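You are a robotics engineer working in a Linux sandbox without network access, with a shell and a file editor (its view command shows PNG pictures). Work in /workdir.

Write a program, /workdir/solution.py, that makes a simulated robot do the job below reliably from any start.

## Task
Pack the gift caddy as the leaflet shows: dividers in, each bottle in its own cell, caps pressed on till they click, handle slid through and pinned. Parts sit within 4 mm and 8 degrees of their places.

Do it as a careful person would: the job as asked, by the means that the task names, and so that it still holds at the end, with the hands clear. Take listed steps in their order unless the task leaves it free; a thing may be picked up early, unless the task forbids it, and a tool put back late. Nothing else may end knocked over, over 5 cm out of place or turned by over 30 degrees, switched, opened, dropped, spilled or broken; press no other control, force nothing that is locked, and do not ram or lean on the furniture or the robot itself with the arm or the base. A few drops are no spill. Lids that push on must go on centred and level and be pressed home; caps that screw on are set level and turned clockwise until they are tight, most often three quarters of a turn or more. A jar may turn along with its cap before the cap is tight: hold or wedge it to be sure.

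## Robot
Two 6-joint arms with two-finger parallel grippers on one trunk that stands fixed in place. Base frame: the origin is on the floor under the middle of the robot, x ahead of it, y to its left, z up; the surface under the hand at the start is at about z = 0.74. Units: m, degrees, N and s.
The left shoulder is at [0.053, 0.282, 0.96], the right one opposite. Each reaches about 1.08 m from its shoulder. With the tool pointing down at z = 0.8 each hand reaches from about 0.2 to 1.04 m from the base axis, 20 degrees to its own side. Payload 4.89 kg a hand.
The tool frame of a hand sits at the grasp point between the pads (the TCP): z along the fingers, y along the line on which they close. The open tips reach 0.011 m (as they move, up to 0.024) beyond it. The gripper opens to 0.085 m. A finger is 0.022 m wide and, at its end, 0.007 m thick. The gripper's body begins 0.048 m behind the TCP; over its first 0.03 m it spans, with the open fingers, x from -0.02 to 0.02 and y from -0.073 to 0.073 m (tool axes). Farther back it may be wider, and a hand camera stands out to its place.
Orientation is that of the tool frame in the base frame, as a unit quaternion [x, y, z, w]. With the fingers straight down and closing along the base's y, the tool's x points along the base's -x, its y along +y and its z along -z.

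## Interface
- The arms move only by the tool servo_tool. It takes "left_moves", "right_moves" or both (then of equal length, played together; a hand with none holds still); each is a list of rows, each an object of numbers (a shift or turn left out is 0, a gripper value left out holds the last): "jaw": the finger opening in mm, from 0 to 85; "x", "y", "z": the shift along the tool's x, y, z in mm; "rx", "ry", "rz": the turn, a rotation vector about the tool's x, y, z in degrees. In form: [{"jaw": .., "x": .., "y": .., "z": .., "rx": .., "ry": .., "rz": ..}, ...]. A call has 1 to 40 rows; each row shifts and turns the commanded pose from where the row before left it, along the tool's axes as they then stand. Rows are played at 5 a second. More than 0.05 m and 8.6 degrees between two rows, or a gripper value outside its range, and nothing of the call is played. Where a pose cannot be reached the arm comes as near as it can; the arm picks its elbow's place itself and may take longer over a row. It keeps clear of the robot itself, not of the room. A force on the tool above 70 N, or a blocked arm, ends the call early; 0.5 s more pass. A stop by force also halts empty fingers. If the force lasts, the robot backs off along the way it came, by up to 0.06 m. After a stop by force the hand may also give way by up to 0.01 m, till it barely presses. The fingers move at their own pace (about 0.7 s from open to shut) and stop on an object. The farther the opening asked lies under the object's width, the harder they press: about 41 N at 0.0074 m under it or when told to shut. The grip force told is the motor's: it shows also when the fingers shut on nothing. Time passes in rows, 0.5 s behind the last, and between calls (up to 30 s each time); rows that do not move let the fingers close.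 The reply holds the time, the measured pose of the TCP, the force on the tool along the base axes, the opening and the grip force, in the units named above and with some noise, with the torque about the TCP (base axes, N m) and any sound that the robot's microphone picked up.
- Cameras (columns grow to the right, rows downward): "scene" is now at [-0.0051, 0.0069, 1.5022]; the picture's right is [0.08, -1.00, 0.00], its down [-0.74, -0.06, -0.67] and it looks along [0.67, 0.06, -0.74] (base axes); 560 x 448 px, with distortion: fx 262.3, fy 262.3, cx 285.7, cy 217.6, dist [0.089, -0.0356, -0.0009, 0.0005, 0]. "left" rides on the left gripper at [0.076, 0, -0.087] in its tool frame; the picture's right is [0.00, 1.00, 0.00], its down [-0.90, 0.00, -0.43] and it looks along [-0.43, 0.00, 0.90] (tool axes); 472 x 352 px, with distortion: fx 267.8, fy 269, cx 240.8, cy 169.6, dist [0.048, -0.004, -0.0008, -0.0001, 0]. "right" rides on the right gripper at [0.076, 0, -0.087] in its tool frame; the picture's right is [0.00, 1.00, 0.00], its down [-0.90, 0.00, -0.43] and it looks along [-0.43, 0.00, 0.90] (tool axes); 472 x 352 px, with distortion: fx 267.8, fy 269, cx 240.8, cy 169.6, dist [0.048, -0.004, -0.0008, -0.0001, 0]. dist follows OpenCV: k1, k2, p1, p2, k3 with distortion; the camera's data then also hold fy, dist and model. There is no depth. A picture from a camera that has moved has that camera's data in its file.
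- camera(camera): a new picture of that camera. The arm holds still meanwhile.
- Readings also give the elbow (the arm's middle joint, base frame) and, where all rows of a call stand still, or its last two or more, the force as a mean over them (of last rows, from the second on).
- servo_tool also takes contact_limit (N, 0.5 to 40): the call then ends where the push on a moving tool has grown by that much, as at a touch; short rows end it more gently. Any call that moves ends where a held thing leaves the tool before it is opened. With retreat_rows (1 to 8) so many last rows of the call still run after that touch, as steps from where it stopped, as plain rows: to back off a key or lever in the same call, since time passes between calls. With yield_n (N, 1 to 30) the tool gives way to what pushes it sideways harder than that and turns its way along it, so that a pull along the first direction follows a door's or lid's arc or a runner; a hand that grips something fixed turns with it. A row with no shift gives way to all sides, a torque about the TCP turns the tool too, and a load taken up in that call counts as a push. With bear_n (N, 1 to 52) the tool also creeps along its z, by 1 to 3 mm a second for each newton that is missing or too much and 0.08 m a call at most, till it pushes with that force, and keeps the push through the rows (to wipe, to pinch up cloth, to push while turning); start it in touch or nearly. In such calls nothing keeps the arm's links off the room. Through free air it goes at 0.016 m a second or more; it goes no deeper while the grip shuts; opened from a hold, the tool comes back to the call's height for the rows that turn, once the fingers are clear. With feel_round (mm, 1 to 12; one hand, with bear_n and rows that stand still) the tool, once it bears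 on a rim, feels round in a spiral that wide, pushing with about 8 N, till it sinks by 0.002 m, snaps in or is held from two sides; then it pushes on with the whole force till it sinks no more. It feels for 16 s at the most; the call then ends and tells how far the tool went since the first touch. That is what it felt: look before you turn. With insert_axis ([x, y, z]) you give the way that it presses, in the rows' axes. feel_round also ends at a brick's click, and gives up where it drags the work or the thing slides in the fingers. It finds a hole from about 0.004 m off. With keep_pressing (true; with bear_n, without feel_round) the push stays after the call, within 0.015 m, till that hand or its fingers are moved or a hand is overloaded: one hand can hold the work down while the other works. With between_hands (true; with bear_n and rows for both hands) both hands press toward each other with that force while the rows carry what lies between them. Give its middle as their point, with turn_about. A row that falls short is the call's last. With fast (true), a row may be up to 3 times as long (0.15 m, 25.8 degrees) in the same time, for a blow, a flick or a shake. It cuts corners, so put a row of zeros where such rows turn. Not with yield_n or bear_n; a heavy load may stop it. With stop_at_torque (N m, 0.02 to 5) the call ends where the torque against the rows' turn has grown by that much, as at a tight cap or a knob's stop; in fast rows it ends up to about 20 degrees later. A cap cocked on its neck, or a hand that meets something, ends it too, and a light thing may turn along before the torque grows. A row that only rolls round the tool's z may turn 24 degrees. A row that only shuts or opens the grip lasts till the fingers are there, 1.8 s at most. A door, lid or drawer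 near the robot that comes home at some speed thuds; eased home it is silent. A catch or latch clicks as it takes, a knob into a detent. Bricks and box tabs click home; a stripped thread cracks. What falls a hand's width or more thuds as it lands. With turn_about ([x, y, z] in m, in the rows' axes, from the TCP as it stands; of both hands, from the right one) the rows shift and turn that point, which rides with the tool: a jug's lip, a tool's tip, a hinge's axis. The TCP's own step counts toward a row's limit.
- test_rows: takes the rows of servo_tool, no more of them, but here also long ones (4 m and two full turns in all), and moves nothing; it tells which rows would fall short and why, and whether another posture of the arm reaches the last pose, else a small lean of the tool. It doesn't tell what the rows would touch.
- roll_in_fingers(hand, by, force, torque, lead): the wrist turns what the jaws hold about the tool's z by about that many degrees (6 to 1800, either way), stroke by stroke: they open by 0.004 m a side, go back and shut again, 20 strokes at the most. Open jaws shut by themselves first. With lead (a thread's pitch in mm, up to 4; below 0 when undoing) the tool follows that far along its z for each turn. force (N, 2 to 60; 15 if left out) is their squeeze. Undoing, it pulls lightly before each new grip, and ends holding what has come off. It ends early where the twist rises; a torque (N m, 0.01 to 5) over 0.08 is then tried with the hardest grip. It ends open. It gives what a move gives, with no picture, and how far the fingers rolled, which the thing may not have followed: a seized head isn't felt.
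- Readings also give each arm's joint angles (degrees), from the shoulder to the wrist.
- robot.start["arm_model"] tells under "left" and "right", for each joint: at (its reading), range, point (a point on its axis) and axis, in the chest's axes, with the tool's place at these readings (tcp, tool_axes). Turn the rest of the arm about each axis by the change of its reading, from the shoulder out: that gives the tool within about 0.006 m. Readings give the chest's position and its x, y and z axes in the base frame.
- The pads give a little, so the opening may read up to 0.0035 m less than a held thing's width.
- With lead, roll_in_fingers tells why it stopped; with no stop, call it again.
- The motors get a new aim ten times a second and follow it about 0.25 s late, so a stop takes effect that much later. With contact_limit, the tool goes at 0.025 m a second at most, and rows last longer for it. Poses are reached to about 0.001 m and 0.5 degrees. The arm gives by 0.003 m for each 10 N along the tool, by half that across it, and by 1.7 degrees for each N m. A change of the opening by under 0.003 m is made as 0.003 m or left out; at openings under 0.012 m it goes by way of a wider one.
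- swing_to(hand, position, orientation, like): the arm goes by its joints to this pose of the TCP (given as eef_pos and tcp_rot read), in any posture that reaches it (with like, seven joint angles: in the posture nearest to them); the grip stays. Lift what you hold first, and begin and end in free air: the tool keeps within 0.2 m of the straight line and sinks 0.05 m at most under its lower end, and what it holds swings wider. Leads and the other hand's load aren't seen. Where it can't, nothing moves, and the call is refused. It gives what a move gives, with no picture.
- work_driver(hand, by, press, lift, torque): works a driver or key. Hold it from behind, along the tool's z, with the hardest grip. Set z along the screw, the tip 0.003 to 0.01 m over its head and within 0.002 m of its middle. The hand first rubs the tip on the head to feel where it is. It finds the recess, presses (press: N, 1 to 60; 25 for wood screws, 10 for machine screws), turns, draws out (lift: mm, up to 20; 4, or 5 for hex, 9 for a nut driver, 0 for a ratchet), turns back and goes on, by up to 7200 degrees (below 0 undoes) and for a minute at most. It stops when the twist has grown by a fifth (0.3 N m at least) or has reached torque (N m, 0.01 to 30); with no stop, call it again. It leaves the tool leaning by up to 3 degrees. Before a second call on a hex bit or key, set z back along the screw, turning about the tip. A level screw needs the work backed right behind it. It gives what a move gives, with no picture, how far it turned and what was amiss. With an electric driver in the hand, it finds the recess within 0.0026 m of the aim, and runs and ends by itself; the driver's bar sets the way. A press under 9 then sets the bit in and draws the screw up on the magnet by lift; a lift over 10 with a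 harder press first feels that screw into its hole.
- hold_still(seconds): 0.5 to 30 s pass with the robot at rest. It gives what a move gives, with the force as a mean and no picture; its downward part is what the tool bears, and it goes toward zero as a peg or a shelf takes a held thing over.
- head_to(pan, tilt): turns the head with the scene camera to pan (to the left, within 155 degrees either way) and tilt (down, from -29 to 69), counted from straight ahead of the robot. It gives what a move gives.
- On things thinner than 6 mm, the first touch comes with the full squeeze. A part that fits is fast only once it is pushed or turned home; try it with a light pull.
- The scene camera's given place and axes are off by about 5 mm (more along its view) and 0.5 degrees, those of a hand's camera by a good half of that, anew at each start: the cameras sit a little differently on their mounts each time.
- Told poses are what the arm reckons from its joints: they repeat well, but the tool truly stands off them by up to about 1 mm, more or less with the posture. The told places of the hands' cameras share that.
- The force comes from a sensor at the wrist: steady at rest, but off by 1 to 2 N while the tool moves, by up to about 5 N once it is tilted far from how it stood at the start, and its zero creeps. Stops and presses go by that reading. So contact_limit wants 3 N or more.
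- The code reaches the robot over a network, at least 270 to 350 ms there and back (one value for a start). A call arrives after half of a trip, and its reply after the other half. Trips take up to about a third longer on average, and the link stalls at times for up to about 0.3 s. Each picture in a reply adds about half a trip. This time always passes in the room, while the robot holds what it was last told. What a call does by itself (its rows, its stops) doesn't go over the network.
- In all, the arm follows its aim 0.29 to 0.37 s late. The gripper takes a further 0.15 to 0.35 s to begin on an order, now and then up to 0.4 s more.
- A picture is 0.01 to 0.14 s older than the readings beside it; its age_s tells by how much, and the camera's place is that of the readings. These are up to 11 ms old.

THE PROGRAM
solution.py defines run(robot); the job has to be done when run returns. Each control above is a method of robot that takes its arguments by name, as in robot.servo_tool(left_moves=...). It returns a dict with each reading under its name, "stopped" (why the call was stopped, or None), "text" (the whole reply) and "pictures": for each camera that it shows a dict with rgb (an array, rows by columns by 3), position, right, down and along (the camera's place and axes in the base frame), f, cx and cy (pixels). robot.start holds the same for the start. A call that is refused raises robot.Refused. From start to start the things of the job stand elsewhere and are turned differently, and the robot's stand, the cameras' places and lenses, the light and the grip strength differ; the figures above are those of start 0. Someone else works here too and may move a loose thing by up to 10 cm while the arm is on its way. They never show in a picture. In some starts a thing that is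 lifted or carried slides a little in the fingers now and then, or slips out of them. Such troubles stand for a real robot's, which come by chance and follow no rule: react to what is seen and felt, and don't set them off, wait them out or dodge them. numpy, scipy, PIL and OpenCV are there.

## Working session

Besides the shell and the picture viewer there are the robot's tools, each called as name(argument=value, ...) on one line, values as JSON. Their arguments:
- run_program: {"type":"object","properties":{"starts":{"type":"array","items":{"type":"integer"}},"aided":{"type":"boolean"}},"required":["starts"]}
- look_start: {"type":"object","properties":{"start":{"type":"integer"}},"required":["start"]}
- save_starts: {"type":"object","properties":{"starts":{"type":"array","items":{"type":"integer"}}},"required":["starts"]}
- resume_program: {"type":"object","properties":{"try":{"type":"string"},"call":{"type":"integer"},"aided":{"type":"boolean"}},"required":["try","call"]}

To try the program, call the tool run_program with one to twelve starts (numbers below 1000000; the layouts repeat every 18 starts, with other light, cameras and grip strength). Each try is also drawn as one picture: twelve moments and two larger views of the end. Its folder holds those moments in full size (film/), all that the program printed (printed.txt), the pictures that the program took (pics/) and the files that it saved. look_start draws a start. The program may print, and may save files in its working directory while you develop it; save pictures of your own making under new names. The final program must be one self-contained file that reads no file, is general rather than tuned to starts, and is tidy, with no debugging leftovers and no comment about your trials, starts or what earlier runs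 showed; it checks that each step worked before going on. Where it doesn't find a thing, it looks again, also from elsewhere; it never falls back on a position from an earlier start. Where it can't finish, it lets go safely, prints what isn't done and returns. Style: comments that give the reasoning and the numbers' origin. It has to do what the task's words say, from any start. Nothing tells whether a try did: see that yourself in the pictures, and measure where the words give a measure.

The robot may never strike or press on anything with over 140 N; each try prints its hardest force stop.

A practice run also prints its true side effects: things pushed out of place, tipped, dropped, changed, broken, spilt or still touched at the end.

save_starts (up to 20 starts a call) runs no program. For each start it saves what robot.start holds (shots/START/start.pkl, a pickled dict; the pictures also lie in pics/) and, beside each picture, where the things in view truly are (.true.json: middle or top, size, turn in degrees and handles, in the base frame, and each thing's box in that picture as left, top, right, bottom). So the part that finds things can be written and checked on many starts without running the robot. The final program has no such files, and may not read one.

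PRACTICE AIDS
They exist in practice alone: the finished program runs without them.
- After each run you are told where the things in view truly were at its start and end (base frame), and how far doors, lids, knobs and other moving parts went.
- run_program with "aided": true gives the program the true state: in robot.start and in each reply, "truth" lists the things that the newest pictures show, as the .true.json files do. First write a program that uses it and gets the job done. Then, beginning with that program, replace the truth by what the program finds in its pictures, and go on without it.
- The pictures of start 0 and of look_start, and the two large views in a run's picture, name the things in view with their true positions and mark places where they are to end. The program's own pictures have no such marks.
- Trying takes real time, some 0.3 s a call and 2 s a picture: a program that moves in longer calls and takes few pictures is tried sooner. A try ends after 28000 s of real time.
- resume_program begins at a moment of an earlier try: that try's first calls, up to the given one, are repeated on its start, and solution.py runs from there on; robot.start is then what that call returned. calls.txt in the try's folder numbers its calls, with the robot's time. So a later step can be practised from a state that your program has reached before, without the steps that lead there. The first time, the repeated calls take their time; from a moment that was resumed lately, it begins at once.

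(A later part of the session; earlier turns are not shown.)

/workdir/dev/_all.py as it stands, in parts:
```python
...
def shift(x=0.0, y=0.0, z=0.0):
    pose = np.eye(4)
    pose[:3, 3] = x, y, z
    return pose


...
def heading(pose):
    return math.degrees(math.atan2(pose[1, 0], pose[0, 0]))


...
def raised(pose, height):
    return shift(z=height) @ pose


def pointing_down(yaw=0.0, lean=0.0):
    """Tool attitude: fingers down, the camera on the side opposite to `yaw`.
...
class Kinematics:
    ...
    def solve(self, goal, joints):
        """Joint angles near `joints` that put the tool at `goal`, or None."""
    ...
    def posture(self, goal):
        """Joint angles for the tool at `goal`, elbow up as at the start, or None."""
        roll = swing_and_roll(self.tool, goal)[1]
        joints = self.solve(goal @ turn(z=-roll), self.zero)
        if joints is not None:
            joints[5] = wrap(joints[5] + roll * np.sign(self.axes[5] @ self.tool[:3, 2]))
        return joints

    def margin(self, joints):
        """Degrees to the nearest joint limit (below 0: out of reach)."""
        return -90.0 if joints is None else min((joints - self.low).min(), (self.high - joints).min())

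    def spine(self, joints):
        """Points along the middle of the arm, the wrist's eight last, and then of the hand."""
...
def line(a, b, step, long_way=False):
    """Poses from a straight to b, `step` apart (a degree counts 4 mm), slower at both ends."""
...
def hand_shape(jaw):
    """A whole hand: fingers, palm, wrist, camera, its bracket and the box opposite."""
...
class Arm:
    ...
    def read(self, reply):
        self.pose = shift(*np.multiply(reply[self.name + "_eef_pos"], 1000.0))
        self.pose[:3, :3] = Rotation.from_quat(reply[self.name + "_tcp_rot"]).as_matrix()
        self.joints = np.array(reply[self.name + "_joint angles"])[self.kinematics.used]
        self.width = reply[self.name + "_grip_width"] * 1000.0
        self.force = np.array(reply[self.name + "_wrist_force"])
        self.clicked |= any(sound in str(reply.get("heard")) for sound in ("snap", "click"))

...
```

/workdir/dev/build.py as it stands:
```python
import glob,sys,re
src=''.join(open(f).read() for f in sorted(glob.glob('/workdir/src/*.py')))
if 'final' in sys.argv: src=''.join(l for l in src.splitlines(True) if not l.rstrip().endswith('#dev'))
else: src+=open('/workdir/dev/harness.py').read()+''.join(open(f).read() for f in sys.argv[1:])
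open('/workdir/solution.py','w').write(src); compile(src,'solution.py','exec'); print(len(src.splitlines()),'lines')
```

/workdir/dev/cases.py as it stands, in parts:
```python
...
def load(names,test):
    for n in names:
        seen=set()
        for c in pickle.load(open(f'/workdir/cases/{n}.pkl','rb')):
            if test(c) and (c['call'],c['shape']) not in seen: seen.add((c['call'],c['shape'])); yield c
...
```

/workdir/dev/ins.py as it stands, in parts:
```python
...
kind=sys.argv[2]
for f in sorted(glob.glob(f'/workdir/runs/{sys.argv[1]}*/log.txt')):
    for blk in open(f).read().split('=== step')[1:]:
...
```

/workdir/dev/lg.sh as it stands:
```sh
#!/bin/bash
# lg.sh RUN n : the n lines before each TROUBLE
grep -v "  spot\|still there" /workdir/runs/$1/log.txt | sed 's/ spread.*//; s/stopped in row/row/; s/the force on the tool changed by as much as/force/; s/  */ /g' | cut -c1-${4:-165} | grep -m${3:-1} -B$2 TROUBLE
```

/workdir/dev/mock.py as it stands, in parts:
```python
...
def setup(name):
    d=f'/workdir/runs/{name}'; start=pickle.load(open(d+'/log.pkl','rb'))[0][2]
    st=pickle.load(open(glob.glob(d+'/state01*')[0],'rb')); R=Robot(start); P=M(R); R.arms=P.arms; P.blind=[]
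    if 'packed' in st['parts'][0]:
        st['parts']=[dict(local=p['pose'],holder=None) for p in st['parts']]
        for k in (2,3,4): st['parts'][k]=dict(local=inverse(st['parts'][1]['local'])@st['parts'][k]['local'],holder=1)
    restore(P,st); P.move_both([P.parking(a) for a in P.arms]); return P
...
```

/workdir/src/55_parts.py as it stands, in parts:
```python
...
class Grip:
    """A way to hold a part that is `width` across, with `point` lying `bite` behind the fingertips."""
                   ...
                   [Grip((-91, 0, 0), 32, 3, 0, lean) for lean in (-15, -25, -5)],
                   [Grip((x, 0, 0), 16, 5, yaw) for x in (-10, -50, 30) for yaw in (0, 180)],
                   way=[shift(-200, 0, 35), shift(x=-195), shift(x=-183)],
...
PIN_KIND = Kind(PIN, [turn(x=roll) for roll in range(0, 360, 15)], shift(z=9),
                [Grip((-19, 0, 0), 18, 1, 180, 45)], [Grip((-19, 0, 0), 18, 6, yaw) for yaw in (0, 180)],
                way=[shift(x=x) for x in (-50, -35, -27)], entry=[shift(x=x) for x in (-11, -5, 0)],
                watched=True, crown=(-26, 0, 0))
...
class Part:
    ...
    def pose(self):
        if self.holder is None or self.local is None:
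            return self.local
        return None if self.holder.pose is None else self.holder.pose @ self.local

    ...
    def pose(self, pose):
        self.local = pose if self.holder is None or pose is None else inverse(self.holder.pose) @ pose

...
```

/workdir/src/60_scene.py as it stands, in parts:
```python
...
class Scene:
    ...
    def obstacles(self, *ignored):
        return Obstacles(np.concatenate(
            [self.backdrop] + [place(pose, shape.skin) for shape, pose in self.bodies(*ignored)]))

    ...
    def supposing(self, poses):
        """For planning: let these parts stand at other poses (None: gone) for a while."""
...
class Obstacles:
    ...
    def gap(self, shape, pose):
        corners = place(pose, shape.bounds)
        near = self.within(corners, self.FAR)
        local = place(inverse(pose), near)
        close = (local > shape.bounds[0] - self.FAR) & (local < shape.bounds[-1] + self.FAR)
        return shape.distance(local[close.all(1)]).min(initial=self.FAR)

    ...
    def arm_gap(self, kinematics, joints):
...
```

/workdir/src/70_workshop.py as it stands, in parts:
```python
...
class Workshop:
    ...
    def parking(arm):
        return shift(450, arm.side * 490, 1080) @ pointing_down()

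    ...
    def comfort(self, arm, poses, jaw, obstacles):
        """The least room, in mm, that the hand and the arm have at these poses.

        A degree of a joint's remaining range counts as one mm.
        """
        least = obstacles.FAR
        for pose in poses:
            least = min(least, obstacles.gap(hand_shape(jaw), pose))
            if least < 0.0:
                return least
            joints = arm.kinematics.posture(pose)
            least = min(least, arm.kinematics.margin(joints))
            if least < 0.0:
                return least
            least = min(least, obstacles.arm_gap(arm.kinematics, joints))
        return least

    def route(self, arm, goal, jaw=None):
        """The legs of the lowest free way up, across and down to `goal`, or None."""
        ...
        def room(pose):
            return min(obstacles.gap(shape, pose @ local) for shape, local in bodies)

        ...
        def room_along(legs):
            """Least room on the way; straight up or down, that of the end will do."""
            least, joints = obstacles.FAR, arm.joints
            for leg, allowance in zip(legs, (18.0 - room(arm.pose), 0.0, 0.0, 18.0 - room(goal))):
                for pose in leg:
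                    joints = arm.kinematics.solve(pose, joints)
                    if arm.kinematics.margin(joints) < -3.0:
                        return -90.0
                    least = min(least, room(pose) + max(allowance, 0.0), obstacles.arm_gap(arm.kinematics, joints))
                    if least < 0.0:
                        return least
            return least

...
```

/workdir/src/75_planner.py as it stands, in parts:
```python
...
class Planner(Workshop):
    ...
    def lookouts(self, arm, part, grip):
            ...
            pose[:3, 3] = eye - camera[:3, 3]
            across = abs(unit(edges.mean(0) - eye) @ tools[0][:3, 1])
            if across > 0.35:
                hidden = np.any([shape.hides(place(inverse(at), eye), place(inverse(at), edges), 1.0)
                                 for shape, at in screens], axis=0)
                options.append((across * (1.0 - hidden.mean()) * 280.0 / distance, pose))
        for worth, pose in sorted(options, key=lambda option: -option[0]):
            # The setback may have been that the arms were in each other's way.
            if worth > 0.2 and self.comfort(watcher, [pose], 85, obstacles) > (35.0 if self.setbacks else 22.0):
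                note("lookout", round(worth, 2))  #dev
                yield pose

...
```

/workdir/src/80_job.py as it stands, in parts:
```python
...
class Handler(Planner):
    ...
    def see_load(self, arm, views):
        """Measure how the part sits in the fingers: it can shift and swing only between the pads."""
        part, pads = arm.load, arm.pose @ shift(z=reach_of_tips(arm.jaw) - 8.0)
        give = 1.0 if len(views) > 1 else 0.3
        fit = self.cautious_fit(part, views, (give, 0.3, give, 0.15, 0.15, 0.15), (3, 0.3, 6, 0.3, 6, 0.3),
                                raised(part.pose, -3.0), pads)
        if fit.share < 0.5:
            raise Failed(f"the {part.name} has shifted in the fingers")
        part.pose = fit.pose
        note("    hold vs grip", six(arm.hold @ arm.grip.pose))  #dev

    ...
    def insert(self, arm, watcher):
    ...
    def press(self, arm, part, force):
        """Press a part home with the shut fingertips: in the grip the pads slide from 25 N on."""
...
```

```bash
cd /workdir && python3 - <<'E'
def sub(f,a,b):
    s=open(f).read(); assert s.count(a)==1,(f,a,s.count(a)); open(f,'w').write(s.replace(a,b))
f='src/70_workshop.py'
sub(f,"            least = min(least, obstacles.arm_gap(arm.kinematics, joints))\n        return least\n\n    def route","            least = min(least, obstacles.arm_gap(arm.kinematics, joints) - 8.0)\n        return least\n\n    def route")
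sub(f,"A degree of a joint's remaining range counts as one mm.","A degree of a joint's remaining range counts as one mm, and the arm, whose\n        shape is only roughly known, as 8 mm thicker.")
sub('src/75_planner.py',"(35.0 if self.setbacks else 22.0)","(28.0 if self.setbacks else 15.0)")
E
cat > dev/d2.py <<'E'
import sys; sys.path.insert(0,'/workdir/dev')
from mock import *
P=setup('011_start13')
for off in ((0,0,0),(-70,0,-20),(-30,70,15)):
    a,o,t=off; out=[]; prev=[P.parking(arm) for arm in P.arms]
    goals=[[shift(x+a,75+arm.side*(y+o-75),z)@pointing_down(arm.side*(yaw+t),lean) for arm in P.arms] for x,y,z,yaw,lean in P.OUTLOOKS]+[prev]
    J=[arm.joints for arm in P.arms]
    for g in goals:
        ls=[line(p,q,60) for p,q in zip(prev,g)]; m=99; d=999
        for k in range(max(map(len,ls))):
            sp=[]
            for i,arm in enumerate(P.arms):
                J[i]=arm.kinematics.solve(ls[i][min(k,len(ls[i])-1)],J[i]); m=min(m,arm.kinematics.margin(J[i])); sp.append(np.concatenate(arm.kinematics.spine(J[i])))
            d=min(d,cdist(*sp).min())
        out.append((round(m),round(d))); prev=g
    print(off,out)
E
timeout 300 python3 dev/d2.py | sed 's/np.float64//g'; export OMP_NUM_THREADS=1 OPENBLAS_NUM_THREADS=1; (timeout 500 python3 -u dev/mock.py 011_start{2,3,4,9} > /tmp/a1 2>&1 &  sleep 3; timeout 500 python3 -u dev/mock.py 011_start{1,5,6,13} 008_start0 > /tmp/a2 2>&1; wait); cat /tmp/a1 /tmp/a2 | cut -c1-330
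```

```text
(0, 0, 0) [(54, 509), (58, 508), (50, 510), (40, 510), (44, 450), (45, 347), (55, 388), (51, 485)]
(-70, 0, -20) [(53, 454), (64, 459), (51, 510), (50, 510), (52, 450), (55, 357), (55, 399), (51, 484)]
(-30, 70, 15) [(54, 513), (66, 566), (50, 570), (29, 570), (36, 564), (55, 492), (56, 527), (51, 485)]
011_start2 ok | caddy [536.  79.] 1 -> [520.  90.] -105 moved ['caddy', 'handle', 'pin'] blind [] cpu 73 (15) sim 700
011_start3 ok | caddy [746. 222.] -101 -> [625. -45.] -30 moved ['green', 'red', 'caddy'] blind [] cpu 141 (80) sim 703
011_start4 ok | caddy [718.  99.] -32 -> [718.  99.] -32 moved ['pin'] blind [] cpu 70 (15) sim 655
011_start9 ok | caddy [808. 120.] 76 -> [715.  30.] -15 moved ['caddy'] blind ['short divider'] cpu 62 (16) sim 652
011_start1 ok | caddy [879. -45.] 168 -> [580. 180.] -90 moved ['blue', 'caddy'] blind [] cpu 89 (15) sim 701
011_start5 ok | caddy [551. 186.] -160 -> [580. 180.] -15 moved ['caddy'] blind [] cpu 80 (19) sim 661
011_start6 FAIL step 18: Failed('no hand can take the pin where it is') | plan pin 2.0 None | caddy [668.  63.] -15 -> [668.  63.] -15 moved [] blind [] cpu 72 (18) sim 578
011_start13 ok | caddy [797. 221.] -48 -> [610. 150.] -135 moved ['white', 'pin', 'caddy'] blind [] cpu 66 (12) sim 695
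008_start0 ok | caddy [806. 105.] 179 -> [535. 195.] -90 moved ['caddy'] blind [] cpu 71 (17) sim 663
```

```bash
cd /workdir && cat > dev/d2.py <<'E'
import sys; sys.path.insert(0,'/workdir/dev')
from mock import *
P=setup('011_start6'); S=P.scene; pin=S.pin
print(pin.pose[:3,3],heading(pin.pose))
with S.supposing({p:None for p in S.bottles+S.caps+S.dividers+[S.handle]}):
  ob=S.obstacles(pin)
  for arm in P.arms:
    for g in pin.kind.spare+pin.kind.grips:
      for tw in pin.kind.twins:
        t=pin.pose@tw@g.pose
        if abs(t[2,1])<.14 and t[2,2]<-.5:
            for tt in (t,raised(t,60)):
                j=arm.kinematics.posture(tt); print(arm.name,round(ob.gap(hand_shape(34),tt)),round(arm.kinematics.margin(j)),j is not None and (j.round(),round(ob.arm_gap(arm.kinematics,j))),end=' | ')
            print()
E
timeout 300 python3 dev/d2.py | sed 's/np.float64//g; s/array//g'
```

```text
[813.7 154.5 749. ] 175.9035915452531
left -9 1 (([  10.,   57.,   60.,  117.,   90., -174.]), 7) | left -8 1 (([  10.,   53.,   58.,  111.,   90., -174.]), 11) | 
left 10 52 (([ 10.,  57.,  60., 117.,  90.,   6.]), 7) | left 10 50 (([ 10.,  53.,  58., 111.,  90.,   6.]), 11) | 
left -48 -90 False | left -48 -90 False | 
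right -9 -90 False | right -8 -90 False | 
right 10 -90 False | right 10 -90 False | 
right -48 -90 False | right -48 -90 False | 
```

```bash
cd /workdir && python3 - <<'E'
def sub(f,a,b):
    s=open(f).read(); assert s.count(a)==1,(f,a,s.count(a)); open(f,'w').write(s.replace(a,b))
f='src/70_workshop.py'
sub(f,"obstacles.arm_gap(arm.kinematics, joints) - 8.0)","obstacles.arm_gap(arm.kinematics, joints))")
sub(f,"A degree of a joint's remaining range counts as one mm, and the arm, whose\n        shape is only roughly known, as 8 mm thicker.","A degree of a joint's remaining range counts as one mm.")
sub(f,"""                    least = min(least, room(pose) + max(allowance, 0.0), obstacles.arm_gap(arm.kinematics, joints))
""","""                    # The arm is drawn amply, so what passed in planning may pass here.
                    least = min(least, room(pose) + max(allowance, 0.0),
                                obstacles.arm_gap(arm.kinematics, joints) + 5.0)
""")
sub('src/75_planner.py',"(28.0 if self.setbacks else 15.0)","(35.0 if self.setbacks else 22.0)")
f='src/55_parts.py'
sub(f,"[Grip((-19, 0, 0), 18, 1, 180, 45)], [Grip((-19, 0, 0), 18, 6, yaw) for yaw in (0, 180)],","[Grip((-19, 0, 0), 18, 1, 180, 45)],\n                [Grip((-19, 0, 0), 18, 4, yaw, lean) for lean in (0, 20, -20) for yaw in (0, 180)],")
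sub(f,"[Grip((x, 0, 0), 16, 5, yaw) for x in (-10, -50, 30) for yaw in (0, 180)],","[Grip((x, 0, 0), 16, 3.5, yaw, lean)\n                    for lean in (0, 20, -20) for x in (-10, -50, 30) for yaw in (0, 180)],")
E
export OMP_NUM_THREADS=1 OPENBLAS_NUM_THREADS=1; (timeout 500 python3 -u dev/mock.py 011_start{2,10} > /tmp/a1 2>&1 &  sleep 3; timeout 500 python3 -u dev/mock.py 011_start{6,8} > /tmp/a2 2>&1; wait); cat /tmp/a1 /tmp/a2 | cut -c1-330; python3 dev/build.py
```

```text
011_start2 ok | caddy [536.  79.] 1 -> [535. 105.] -15 moved ['caddy', 'handle', 'pin'] blind [] cpu 72 (18) sim 698
011_start10 ok | caddy [763.  52.] -100 -> [685.  75.] -120 moved ['caddy', 'handle'] blind [] cpu 65 (12) sim 661
011_start6 ok | caddy [668.  63.] -15 -> [668.  63.] -15 moved ['pin'] blind [] cpu 68 (12) sim 640
011_start8 ok | caddy [606. 237.] -98 -> [625. 150.] -30 moved ['caddy', 'pin'] blind [] cpu 58 (12) sim 672
1983 lines
```

run_program(starts=[20,22,23,32])

```text
start 20: the program ran to its end; ended at 1303 s after 584 calls; force stops 0; side effects: none; picture: runs/014_start20/film.png
truly, at the start (base frame, m): gift caddy middle [0.536, 0.078, 0.825], turned 1.0 degrees; long divider middle [0.545, 0.299, 0.771], turned -101.0 degrees; short divider middle [0.511, 0.306, 0.771], turned -101.0 degrees; short divider middle [0.476, 0.312, 0.771], turned -101.0 degrees; purple soy miniature middle [0.485, -0.034, 0.802], turned -113.0 degrees; red chilli oil miniature middle [0.681, -0.103, 0.802], turned 46.0 degrees; yellow sesame oil miniature middle [0.806, 0.099, 0.802], turned -80.0 degrees; blue vinegar miniature middle [0.672, -0.343, 0.802], turned -136.0 degrees; green pepper oil miniature middle [0.774, -0.235, 0.802], turned -79.0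 degrees; white rice wine miniature middle [0.594, -0.029, 0.802], turned -63.0 degrees; caddy handle middle [0.676, 0.263, 0.748], turned 55.0 degrees; handle pin middle [0.67, 0.073, 0.749], turned 50.0 degrees; gift cap middle [0.709, -0.039, 0.75], turned -117.0 degrees; gift cap middle [0.513, -0.127, 0.75], turned 13.0 degrees; gift cap middle [0.605, -0.186, 0.75], turned -85.0 degrees; gift cap middle [0.715, -0.28, 0.75], turned -167.0 degrees
truly, at the end (base frame, m): gift caddy middle [0.484, 0.117, 0.825], turned -17.0 degrees; short divider middle [0.462, 0.124, 0.773], turned -107.0 degrees; short divider middle [0.507, 0.111, 0.773], turned -107.0 degrees; purple soy miniature middle [0.432, 0.109, 0.81], turned 38.0 degrees; red chilli oil miniature middle [0.478, 0.095, 0.81], turned 75.0 degrees; yellow sesame oil miniature middle [0.523, 0.081, 0.81], turned -84.0 degrees; blue vinegar miniature middle [0.445, 0.153, 0.81], turned -136.0 degrees; green pepper oil miniature middle [0.492, 0.138, 0.81], turned -96.0 degrees; white rice wine miniature middle [0.537, 0.125, 0.81], turned -96.0 degrees; caddy handle middle [0.482, 0.118, 0.891], turned -17.0 degrees; handle pin middle [0.563, 0.093, 0.903], turned -88.0 degrees; gift cap middle [0.478, 0.095, 0.865], turned -81.0 degrees; gift cap middle [0.432, 0.109, 0.865], turned -1.0 degrees; gift cap middle [0.523, 0.081, 0.865], turned -74.0 degrees; gift cap middle [0.492, 0.138, 0.865], turned -153.0 degrees; gift cap middle [0.445, 0.153, 0.865], turned 108.0 degrees
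Setback: the caddy slipped out of the fingers.
Setback: the caddy is not to be seen.
Setback: the caddy is not to be seen.
The caddy is packed.

start 22: the program ran to its end; ended at 942 s after 406 calls; force stops 0; side effects: none; picture: runs/014_start22/film.png
truly, at the start (base frame, m): gift caddy middle [0.718, 0.099, 0.825], turned -33.0 degrees; long divider middle [0.538, 0.318, 0.771], turned -96.0 degrees; short divider middle [0.503, 0.322, 0.771], turned -96.0 degrees; short divider middle [0.468, 0.326, 0.771], turned -96.0 degrees; purple soy miniature middle [0.62, -0.192, 0.802], turned 147.0 degrees; red chilli oil miniature middle [0.522, -0.283, 0.802], turned 54.0 degrees; yellow sesame oil miniature middle [0.512, 0.119, 0.802], turned 173.0 degrees; blue vinegar miniature middle [0.612, -0.337, 0.802], turned 177.0 degrees; green pepper oil miniature middle [0.693, -0.107, 0.802], turned 81.0 degrees; white rice wine miniature middle [0.556, -0.094, 0.802], turned 24.0 degrees; caddy handle middle [0.796, 0.435, 0.748], turned -109.0 degrees; handle pin middle [0.609, 0.241, 0.749], turned -16.0 degrees; gift cap middle [0.698, -0.318, 0.75], turned 110.0 degrees; gift cap middle [0.571, 0.004, 0.75], turned -96.0 degrees; gift cap middle [0.816, -0.18, 0.75], turned 137.0 degrees; gift cap middle [0.615, -0.103, 0.75], turned 83.0 degrees
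truly, at the end (base frame, m): gift caddy middle [0.719, 0.1, 0.825], turned -33.0 degrees; purple soy miniature middle [0.667, 0.105, 0.81], turned 100.0 degrees; red chilli oil miniature middle [0.707, 0.079, 0.81], turned 67.0 degrees; yellow sesame oil miniature middle [0.745, 0.054, 0.81], turned 156.0 degrees; blue vinegar miniature middle [0.691, 0.144, 0.81], turned 54.0 degrees; green pepper oil miniature middle [0.733, 0.119, 0.81], turned -101.0 degrees; white rice wine miniature middle [0.77, 0.095, 0.81], turned 172.0 degrees; caddy handle middle [0.717, 0.1, 0.891], turned -33.0 degrees; handle pin middle [0.789, 0.054, 0.903], turned 159.0 degrees; gift cap middle [0.733, 0.119, 0.865], turned -102.0 degrees; gift cap middle [0.691, 0.144, 0.865], turned -142.0 degrees; gift cap middle [0.707, 0.079, 0.865], turned -31.0 degrees; gift cap middle [0.77, 0.095, 0.865], turned -161.0 degrees; gift cap middle [0.745, 0.054, 0.865], turned -64.0 degrees; gift cap middle [0.667, 0.105, 0.865], turned 17.0 degrees; divider holder middle [0.503, 0.322, 0.75], turned -96.0 degrees
Setback: the fingers missed the cap.
The caddy is packed.

start 23: the program ran to its end; ended at 1235 s after 548 calls; force stops 0; side effects: none; picture: runs/014_start23/film.png
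truly, at the start (base frame, m): gift caddy middle [0.55, 0.187, 0.825], turned -160.0 degrees; long divider middle [0.568, 0.438, 0.771], turned -106.0 degrees; short divider middle [0.534, 0.448, 0.771], turned -106.0 degrees; short divider middle [0.501, 0.457, 0.771], turned -106.0 degrees; purple soy miniature middle [0.741, -0.128, 0.802], turned -129.0 degrees; red chilli oil miniature middle [0.508, -0.097, 0.802], turned -71.0 degrees; yellow sesame oil miniature middle [0.816, 0.197, 0.802], turned 105.0 degrees; blue vinegar miniature middle [0.563, -0.287, 0.802], turned -156.0 degrees; green pepper oil miniature middle [0.751, 0.027, 0.802], turned -149.0 degrees; white rice wine miniature middle [0.734, 0.208, 0.802], turned 180.0 degrees; caddy handle middle [0.726, 0.418, 0.748], turned -60.0 degrees; handle pin middle [0.446, 0.499, 0.749], turned -22.0 degrees; gift cap middle [0.478, 0.302, 0.75], turned 100.0 degrees; gift cap middle [0.589, 0.065, 0.75], turned 147.0 degrees; gift cap middle [0.499, -0.024, 0.75], turned -59.0 degrees; gift cap middle [0.75, -0.206, 0.75], turned -89.0 degrees
truly, at the end (base frame, m): gift caddy middle [0.566, 0.18, 0.825], turned -149.0 degrees; purple soy miniature middle [0.595, 0.225, 0.81], turned -113.0 degrees; red chilli oil miniature middle [0.554, 0.2, 0.81], turned -175.0 degrees; yellow sesame oil miniature middle [0.516, 0.177, 0.81], turned -30.0 degrees; blue vinegar miniature middle [0.617, 0.184, 0.81], turned -109.0 degrees; green pepper oil miniature middle [0.578, 0.161, 0.81], turned -118.0 degrees; caddy handle middle [0.726, 0.418, 0.748], turned -60.0 degrees; handle pin middle [0.446, 0.499, 0.749], turned -22.0 degrees; gift cap middle [0.554, 0.2, 0.865], turned 27.0 degrees;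 gift cap middle [0.578, 0.161, 0.865], turned 134.0 degrees; gift cap middle [0.474, -0.105, 0.75], turned -52.0 degrees; gift cap middle [0.617, 0.184, 0.865], turned -58.0 degrees; gift cap middle [0.595, 0.225, 0.865], turned -23.0 degrees; divider holder middle [0.535, 0.448, 0.75], turned -106.0 degrees
Setback: the blue bottle slipped out of the fingers.
Setback: the yellow bottle is not in its place.
Setback: the yellow bottle is not in its place.
Setback: the yellow bottle is not in its place.
Setback: the yellow bottle is not in its place.
Setback: the yellow bottle is not in its place.
Setback: the yellow bottle is not in its place.
Giving up, as a step failed 6 times.
Not packed: cap, handle, pin.

start 32: the program ran to its end; ended at 936 s after 374 calls; force stops 0; side effects: none; picture: runs/014_start32/film.png
truly, at the start (base frame, m): gift caddy middle [0.621, 0.186, 0.825], turned 176.0 degrees; long divider middle [0.628, 0.394, 0.771], turned -93.0 degrees; short divider middle [0.593, 0.395, 0.771], turned -93.0 degrees; short divider middle [0.558, 0.397, 0.771], turned -93.0 degrees; purple soy miniature middle [0.762, 0.088, 0.802], turned 159.0 degrees; red chilli oil miniature middle [0.781, -0.256, 0.802], turned 61.0 degrees; yellow sesame oil miniature middle [0.603, -0.043, 0.802], turned 145.0 degrees; blue vinegar miniature middle [0.837, 0.004, 0.802], turned -8.0 degrees; green pepper oil miniature middle [0.529, 0.025, 0.802], turned 21.0 degrees; white rice wine miniature middle [0.739, -0.332, 0.802], turned 39.0 degrees; caddy handle middle [0.765, 0.488, 0.748], turned 77.0 degrees; handle pin middle [0.757, 0.181, 0.749], turned 137.0 degrees; gift cap middle [0.7, 0.085, 0.75], turned 33.0 degrees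; gift cap middle [0.822, -0.052, 0.75], turned -116.0 degrees; gift cap middle [0.642, -0.146, 0.75], turned 84.0 degrees; gift cap middle [0.685, -0.242, 0.75], turned -33.0 degrees
truly, at the end (base frame, m): gift caddy middle [0.612, 0.149, 0.825], turned -120.0 degrees; purple soy miniature middle [0.614, 0.2, 0.81], turned 23.0 degrees; red chilli oil miniature middle [0.591, 0.16, 0.81], turned -18.0 degrees; yellow sesame oil miniature middle [0.568, 0.122, 0.81], turned 41.0 degrees; blue vinegar miniature middle [0.656, 0.178, 0.81], turned 67.0 degrees; green pepper oil miniature middle [0.633, 0.139, 0.81], turned 70.0 degrees; white rice wine miniature middle [0.609, 0.098, 0.81], turned 83.0 degrees; caddy handle middle [0.612, 0.151, 0.891], turned -120.0 degrees; handle pin middle [0.57, 0.078, 0.903], turned 149.0 degrees; gift cap middle [0.614, 0.2, 0.865], turned 108.0 degrees; gift cap middle [0.609, 0.098, 0.865], turned 109.0 degrees; gift cap middle [0.568, 0.122, 0.865], turned 176.0 degrees; gift cap middle [0.633, 0.139, 0.865], turned -4.0 degrees; gift cap middle [0.591, 0.16, 0.865], turned -146.0 degrees; gift cap middle [0.656, 0.178, 0.865], turned -180.0 degrees; divider holder middle [0.593, 0.395, 0.75], turned -93.0 degrees
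The caddy is packed.
```

```bash
cd /workdir; dev/lg.sh 014_start23 7 3 150; grep "yellow bottle" runs/014_start23/log.txt | grep -v spot| sed 's/ spread.*//; s/  */ /g' | cut -c1-110 | sed -n '3,12p'; echo; grep -v "  spot [bchp].* 0\.[0-5][0-9]* [0-9]* " runs/014_start20/log.txt | grep "TROUBLE\|spot caddy\|missing\|relocate\|grasp\|travel" | sed 's/  */ /g' | cut -c1-120 | head -24
```

```text
[95 228s] plan blue bottle 8.9 right
[95 228s] travel left [ 450. 490. 1080.] room 19 h 185 False [0. 0.]
[96 235s] travel right [ 563. -288.3 927.9] room 40 h 185 False [0. 0.]
[98 239s] fit103 blue bottle 0.88/258 moved [0.3 0.7 0. 0. 0. 0. ]
[101 246s] grasp [ 0.6 -0.6 0.1 0.1 0. -0.1] w 17.9 [0.4 0.5 1. ]
[102 248s] travel right [ 611.5 180. 1055.4] room 18 h 185 False [0. 0.]
[103 250s] stop right row 4 (right hand): the held thing left the tool; the commanded [0.3 0.8 0.3]
[103 250s] TROUBLE the blue bottle slipped out of the fingers
--
[336 790s] plan cap 5.2 left
[336 790s] travel left [509.4 -24.7 827.6] room 19 h 185 False [0. 0.]
[338 803s] fit224 cap 1.00/96 moved [-0.9 0.2 0. 0. 0. 0. ]
[341 809s] grasp [0. 0.2 0.3 0.5 0.2 0. ] w 25.0 [0.9 0.2 1.4]
[342 812s] travel left [519.9 184. 943.5] room 18 h 230 False [0. 0.]
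[344 816s] fit225 caddy 0.93/173 moved [-0.3 -0.3 0.1 0.1 -0. 0.2]
[344 816s] fit226 yellow bottle 0.00/0 moved [-0. -0. -0. 0. -0. -0.]
[344 816s] TROUBLE the yellow bottle is not in its place
--
[375 866s] plan cap 5.2 left
[375 866s] travel left [ 486. -105. 827.6] room 40 h 185 False [0. 0.]
[377 883s] fit234 cap 1.00/96 moved [-0.8 0.2 0. 0. 0. 0. ]
[380 890s] grasp [ 0.5 -0.1 0. -0.3 -0.1 -0.1] w 25.0 [0.9 0.3 1.4]
[381 892s] travel left [519.5 183.7 944. ] room 18 h 230 False [0. 0.]
[383 896s] fit235 caddy 0.94/179 moved [-0.2 -0.3 0.1 0. -0. 0.1]
[383 896s] fit236 yellow bottle 0.00/0 moved [ 0. 0. 0. -0. -0. 0.]
[383 896s] TROUBLE the yellow bottle is not in its place
[209 494s] fit174 yellow bottle 0.89/258 moved [0.1 0.4 0. 0. 0. 0. ]
[215 508s] fit176 yellow bottle 0.85/205 moved [-0.2 -0.7 0.2 -0.3 0. 0. ]
[215 508s] fit177 yellow bottle 0.86/203 moved [-0.5 -1. 4.2 -0.4 -0.1 0. ]
[218 515s] fit179 yellow bottle 0.84/199 moved [-0.1 -0.2 0.1 -0.2 0. 0. ]
[218 515s] fit180 yellow bottle 0.83/197 moved [-0.1 -0.2 3.9 -0.2 -0.3 0. ]
[222 526s] fit182 yellow bottle 0.75/190 moved [-0.3 0.7 -0.5 -0. -0. -0. ]
[222 526s] fit183 yellow bottle 0.76/191 moved [-0.2 0.7 -8.7 -0. -0. -0. ]
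[222 526s] seated yellow bottle [-0.3 0.7 -0.5 -0. -0. -0. ]
[344 816s] fit226 yellow bottle 0.00/0 moved [-0. -0. -0. 0. -0. -0.]
[344 816s] TROUBLE the yellow bottle is not in its place

[22 27s] spot caddy 0.57 0.89 2453 [535.9 78.3]
[22 27s] survey: missing []
[22 27s] relocate caddy [535. 105.] -15 left
[22 27s] travel left [462.9 77.3 971.1] room 40 h 185 False [0. 0.]
[27 67s] grasp [ 0.2 -0.2 0.6 -0.1 -0.2 0.1] w 9.9 [ 0.2 -0.7 0.8]
[28 69s] travel left [464.5 124.1 930.5] room 35 h 185 False [0. 0.]
[34 81s] travel left [537.4 259.5 859.6] room 32 h 185 True [0. 0.]
[39 94s] grasp [-0.3 0.2 0.2 -0.1 0.4 0.2] w 4.0 [-0.4 0.4 1.2]
[40 96s] travel left [495.6 101.2 973.3] room 18 h 230 False [0. 0.]
[41 100s] travel right [499.4 -29.7 937.1] room 40 h 185 False [0. 0.]
[53 126s] travel right [ 450. -490. 1080.] room 40 h 185 False [0. 0.]
[54 132s] travel left [516.8 338.3 857.7] room 17 h 185 False [0. 0.]
[59 143s] grasp [ 0.1 -0.4 0.3 -0.1 0.2 0.1] w 4.0 [-1.5 0. -0.1]
[60 146s] travel left [519.8 136. 984.1] room 23 h 185 False [0. 0.]
[61 149s] travel right [622.8 9.6 939.8] room 40 h 185 False [0. 0.]
[74 178s] travel right [ 450. -490. 1080.] room 40 h 185 False [0. 0.]
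[75 184s] travel left [482.2 345.5 857.7] room 20 h 185 False [0. 0.]
[80 195s] grasp [-0.4 -0.2 0.7 -0.3 0.2 -0.2] w 4.0 [-0.7 -0.9 -0.3]
[81 197s] travel left [564.4 122.8 983.1] room 28 h 185 False [0. 0.]
[82 201s] travel right [452.2 43.7 972.3] room 40 h 185 False [0. 0.]
[95 228s] travel left [ 450. 490. 1080.] room 21 h 185 False [0. 0.]
[96 235s] travel right [ 671.4 -343.6 927.9] room 40 h 185 False [0. 0.]
[101 245s] grasp [-0.2 -0.3 -0.2 0.1 -0.1 -0.2] w 18.0 [-0.7 0.3 0.2]
[102 247s] travel right [ 502.4 135.5 1055.8] room 18 h 185 False [0. 0.]
```

```bash
cd /workdir && python3 dev/pp.py 014_start23 3 104 343 f225 && cp pics/a.png pics/b.png; dev/lg.sh 014_start20 16 1 150; grep "spot caddy\|missing" runs/014_start20/log.txt | sed 's/  */ /g' | cut -c1-100 | awk '/missing/{print l" "$0; l=""; next} {l=l" "$5"/"$6"@"$8$9}' | cut -c1-260
```

```text
[315 759s] seated cap [ 0.9 -0.1 -0.7 -0. 0. 0. ]
[318 766s] stop right row 7 (right hand): force [0.2 0.6 2.6]
[318 766s] press -0.6 [0.2 0.6 2.6] False
[319 768s] press -0.3 [-0.1 0.6 7.1] False
[320 770s] press -0.1 [-0.3 0.3 10.7] False
[321 771s] said ['heard: snap']
[321 771s] press 0.9 [-1.6 0.3 13.2] True
[322 773s] === step 17
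[322 773s] plan handle 2.0 None
[322 773s] relocate caddy [565. 30.] -75 left
[322 773s] travel right [ 450. -490. 1080.] room 21 h 185 False [0. 0.]
[323 779s] travel left [463.9 122.2 970.6] room 37 h 185 False [0. 0.]
[325 782s] fit211 caddy 0.95/398 moved [ 0.5 0. 0. 0. 0. -0.2]
[328 788s] grasp [ 0.4 -0.3 -0.5 0.1 -0. 0. ] w 9.9 [-1.3 -0.7 0.7]
[329 791s] travel left [546.5 100.6 931.6] room 36 h 185 False [0. 0.]
[330 792s] stop left row 4 (left hand): the held thing left the tool; the commanded p [-1.4 -0.4 0.1]
[330 792s] TROUBLE the caddy slipped out of the fingers
 0.57/0.89@[535.978.3] 0.38/0.22@[521.325.1] 0.37/0.28@[564.267.1] 0.36/0.24@[510.1269. [22 27s] survey: missing []
 0.36/0.83@[484.2117.3] 0.33/0.44@[1160.7-428. 0.32/0.41@[962.3186.8] 0.32/0.43@[953. [356 825s] survey: missing ['caddy', 'long divider', 'short divider', 'short divider', 'blue bottle'
 0.39/0.84@[484.4117.3] 0.32/0.35@[501.584. 0.32/0.39@[961.9187.4] 0.31/0.55@[925.2 [378 866s] survey: missing ['caddy', 'long divider', 'short divider', 'short divider', 'blue bottle'
 0.39/0.84@[484.5117.3] 0.33/0.41@[961.5187.1] 0.33/0.56@[925.1 0.32/0.48@[951.5 [400 906s] survey: missing ['caddy', 'long divider', 'short divider', 'short divider', 'blue bottle'
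 0.36/0.84@[484.1117.1] 0.33/0.41@[1147.6-429.7] 0.32/0.44@[953.1 0.32/0.35@[956.3186.9] [425 952s] survey: missing ['caddy', 'long divider', 'short divider', 'short divider', 'blue bottle'
 0.39/0.84@[484.4117.3] 0.33/0.4@[962.3186.7] 0.32/0.33@[504.190.8] 0.32/0.55@[925.5 [447 991s] survey: missing ['caddy', 'long divider', 'short divider', 'short divider', 'blue bottle'
 0.4/0.84@[484.4117.4] 0.33/0.41@[961.8186.6] 0.33/0.55@[925.3 0.32/0.46@[951.9 [469 1034s] survey: missing ['caddy', 'long divider', 'short divider', 'short divider', 'blue bottle
 0.36/0.84@[484.1117.1] 0.32/0.41@[962.2186.8] 0.32/0.42@[1159.3-426.2] 0.32/0.43@[953.4 [494 1079s] survey: missing ['caddy', 'long divider', 'short divider', 'short divider', 'blue bottle
 0.39/0.86@[484.3117.2] 0.32/0.4@[962.8186.6] 0.32/0.36@[501.583.3] 0.31/0.54@[925.1 [516 1120s] survey: missing []
```

View /workdir/pics/b.png

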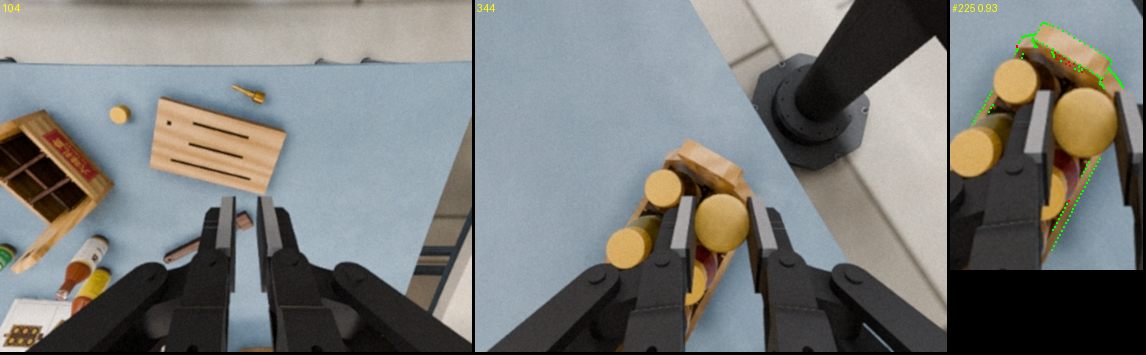

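```bash
cd /workdir && cat > dev/calls.py <<'E'
"""calls.py RUN hand a b : compact readings"""
import sys,pickle,numpy as np
log=pickle.load(open(f'/workdir/runs/{sys.argv[1]}/log.pkl','rb')); h=sys.argv[2]; base=log[0][1].get('base',0)
for k in range(int(sys.argv[3]),int(sys.argv[4])+1):
    n,kw,r=log[k-base]
    if n=='camera': print(k,'camera',kw['camera']); continue
    m=kw.get(h+'_moves') or []
    print(k,r['t'],len(m),'rows',{a:b for a,b in kw.items() if 'moves' not in a},np.round(np.array(r[h+'_eef_pos'])*1000,1),r[h+'_wrist_force'],r[h+'_wrist_torque'],r[h+'_grip_width'],r[h+'_gripper_force'],r.get('heard') or '',(r['stopped'] or '')[:int(sys.argv[5]) if len(sys.argv)>5 else 40])
E
python3 dev/calls.py 014_start20 left 328 330 200; python3 dev/calls.py 014_start20 left 27 29;  python3 dev/calls.py 014_start23 right 101 103 200; grep "blue bottle" runs/014_start23/log.txt | grep spot | tail -4 | cut -c1-90; dev/lg.sh 014_start22 6 1 130; grep "spot cap\|fit.* cap " runs/014_start22/log.txt | grep -A14 "^\[2[0-9][0-9] .*spot" | grep spot | head -5
```

```text
328 788.4 1 rows {} [464.3 122.9 911.1] [-1.3, -0.7, 0.7] [0.15, -0.06, 0.14] 0.0099 33.7  
329 790.6 6 rows {'contact_limit': 18.0} [465.  123.4 935.7] [-1.3, 0.1, -13.2] [0.14, 0.52, -0.02] 0.0132 34.2  
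330 792.2 16 rows {'fast': True} [ 464.4  122.8 1070.6] [-1.4, -0.4, 0.1] [0.05, -0.19, 0.0] 0.0 27.0  stopped in row 4 (left hand): the held thing left the tool; the commanded pose is now the measured one
27 66.8 1 rows {} [462.8  77.7 910.5] [0.2, -0.7, 0.8] [-0.03, -0.13, 0.06] 0.0099 33.7  
28 69.0 6 rows {'contact_limit': 18.0} [462.7  78.3 936.4] [-0.6, -0.9, -3.3] [0.11, 0.17, 0.0] 0.0099 33.7  
29 72.9 14 rows {'fast': True} [464.6 124.  930.1] [0.6, -1.2, -2.8] [0.21, 0.31, 0.01] 0.0099 33.7  
101 245.6 1 rows {} [ 562.8 -288.2  867.8] [0.4, 0.5, 1.0] [-0.07, 0.08, -0.01] 0.0179 37.9  
102 247.9 6 rows {'contact_limit': 18.0} [ 562.9 -288.4  892.3] [0.1, 0.5, -2.2] [-0.1, 0.03, 0.0] 0.0179 37.3  
103 249.8 15 rows {'fast': True} [ 563.3 -288.4 1034.2] [0.3, 0.8, 0.3] [-0.14, 0.05, -0.01] 0.0 30.4  stopped in row 4 (right hand): the held thing left the tool; the commanded pose is now the measured one
[129 282s]   spot blue bottle 0.57 0.82 870 [ 564.8 -289.1]
[129 282s]   spot blue bottle 0.34 0.43 643 [953.2 387.3]
[129 282s]   spot blue bottle 0.29 0.44 670 [903.   33.3]
[129 282s]   spot blue bottle 0.28 0.16 188 [395.7 128.7]
[176 439s] === step 11
[176 439s] plan cap 7.3 right
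[176 439s] travel left [ 450. 490. 1080.] room 20 h 185 False [0. 0.]
[177 444s] travel right [570.5 3.6 827.1] room 40 h 185 False [0. 0.]
[179 449s] fit159 cap 0.97/156 moved [-0.3 1. 0. 0. 0. 0. ]
[182 455s] grasp [ 0.1 0.7 0.1 -0.3 0. 0.3] w 0.0 [0.6 0.2 0.5]
[183 457s] TROUBLE the fingers missed the cap
[209 489s]   spot cap 0.95 0.94 780 [608.   55.5]
[209 489s]   spot cap 0.68 0.36 76 [1158.3  -56.1]
[209 489s]   spot cap 0.6 0.34 282 [1020.7  172.3]
[209 489s]   spot cap 0.59 0.4 330 [950.2 212. ]
```

```bash
cd /workdir && cat > dev/rep.py <<'E'
"""rep.py PREFIX : per step, what was unusual"""
import sys,glob,re,numpy as np
names=['survey','settle','long','short1','short2']+['b%d'%i for i in range(6)]+['c%d'%i for i in range(6)]+['handle','pin','clear']
num=lambda l:[float(x) for x in re.findall(r'-?\d+\.\d*',l[l.index('[',3):])]
for d in sorted(glob.glob(f'/workdir/runs/{sys.argv[1]}*')):
    txt=open(d+'/log.txt').read(); out=[]
    for m in re.split(r'=== step ',txt)[1:]:
        L=m.split('\n'); k=int(L[0]); nm=names[k]; s=''
        ends=[num(l) for l in L if ']   end' in l]; seated=[num(l) for l in L if ']   seated' in l]; press=[l for l in L if ']   press' in l]
        holds=[num(l) for l in L if 'hold vs grip' in l]
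        if len(ends)>1: s+=' ends'+str([round(e[0] if nm in('handle','pin') else e[2]) for e in ends]).replace(' ','')
        if seated and (np.abs(seated[0][:3]).max()>1.6 or len(seated)>1): s+=' seat'+str([e[:3] for e in seated]).replace(' ','')
        if press and nm[0]!='c': s+=' PRESS'
        if press and nm[0]=='c' and (len(press)>8 or 'False' in press[-1]): s+=f' press{len(press)}:{num(press[-1])[2]}'
        if holds and np.abs(holds).max()>2.2: s+=' hold'+str([round(x) for x in holds[int(np.abs(holds).max(1).argmax())]]).replace(' ','')
        if 'felt' in m: s+=' felt'
        if nm in('long','short1','short2','handle','pin') and 'lookout' not in m: s+=' blind'
        s+=''.join(' +'+l.split()[3] for l in L if '] relocate' in l)
        s+=''.join(' !!'+l.split('TROUBLE ')[1][4:30] for l in L if 'TROUBLE' in l)[:120]
        if s: out.append(nm+':'+s)
    print(d.split('/')[-1],' | '.join(out))
E
python3 dev/rep.py 014; grep -h "  end\|seated" runs/014_start32/log.txt | sed 's/  */ /g' | cut -c1-100 | awk 'NR<9 || (NR>18 && NR<25) || NR>30'
```

```text
014_start20 settle: +caddy | long: seat[[-2.5,-0.4,-0.1]] | short1: ends[42,10] | handle: hold[-2,0,0,0,5,0] +caddy +handle !!caddy slipped out of the f !!caddy is not to be seen !!caddy is not to be seen | pin: ends[-22,0] +pin
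014_start22 long: seat[[-2.6,-0.2,-0.1]] | b0: seat[[-1.9,-1.5,0.2]] | c0: !!fingers missed the cap | c1: ends[17,2] | c4: seat[[1.9,0.0,-0.2]] | handle: ends[-48,-2] | pin: ends[-10,0] +pin
014_start23 settle: +caddy | long: seat[[2.4,0.1,-0.0]] hold[-2,0,1,0,4,0] | b0: !!blue bottle slipped out of | c3: seat[[0.9,-0.2,-2.0]] | c5: !!yellow bottle is not in it !!yellow bottle is not in it !!yellow bottle is not in it !!yellow bottle is not in it !!y
014_start32 settle: +caddy | long: seat[[-2.7,-0.2,0.2]] | b1: ends[4,4] | b4: hold[0,0,5,0,0,0] | handle: ends[-7,-1]
[49 127s] end [ 0.1 -0.9 10.2 -0.2 -0.2 0.3] [ 0.1 -0.6 1.2]
[53 131s] seated long divider [-2.7 -0.2 0.2 0. 0. 0. ]
[70 183s] end [ 1.4 -0. 10. -0.2 -0.2 -0.1] [-1.6 0.5 2.8]
[74 187s] seated short divider [-0.8 0.4 -0.2 0. -0. 0. ]
[91 236s] end [ 1.1 -0. 10.7 -0.3 0.1 -0. ] [ 0.4 -0.5 -0.4]
[95 240s] seated short divider [-0.8 0.3 -0. 0. 0. 0. ]
[108 278s] end [-0. -1.2 0. -0.1 0.1 -0.1] [0.6 0.1 3.3]
[111 282s] seated blue bottle [ 0.2 -0.7 1. 0. -0. -0. ]
[189 481s] seated yellow bottle [-0.5 -1.2 0.9 -0. -0. 0. ]
[200 518s] end [ 0.3 -0.6 0.7 -0.1 -0.2 -0.1] [-0.1 -0.6 6.9]
[203 522s] seated cap [ 0.9 -0.3 -0.6 0. 0. 0. ]
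[223 569s] end [ 0.3 0. 0.8 -0. 0.1 0.1] [ 0.9 -0.9 6.2]
[226 573s] seated cap [ 1.3 0.1 -1.3 -0. 0. -0. ]
[247 630s] end [-0.2 -0.2 0.1 -0.2 -0. 0.3] [ 0.2 -0.3 4.9]
[322 809s] seated cap [ 0.4 -0.3 -0.8 0. -0. -0. ]
[347 872s] end [-7.2 0.1 -0.4 -0.3 0.1 -0.2] [ 0.5 -2. -0.8]
[348 875s] end [-0.6 0.1 -0.5 -0.3 0.2 -0.2] [ 0.3 0.5 -1.4]
[352 878s] seated handle [-0.4 -0.4 -0.2 0. 0. -0. ]
[368 923s] end [ 0.1 -0.5 -0.8 -0.1 0.2 0. ] [-0.4 1.5 10.3]
[372 927s] seated pin [ 0.8 -0. -0.8 -0. 0. 0. ]
```

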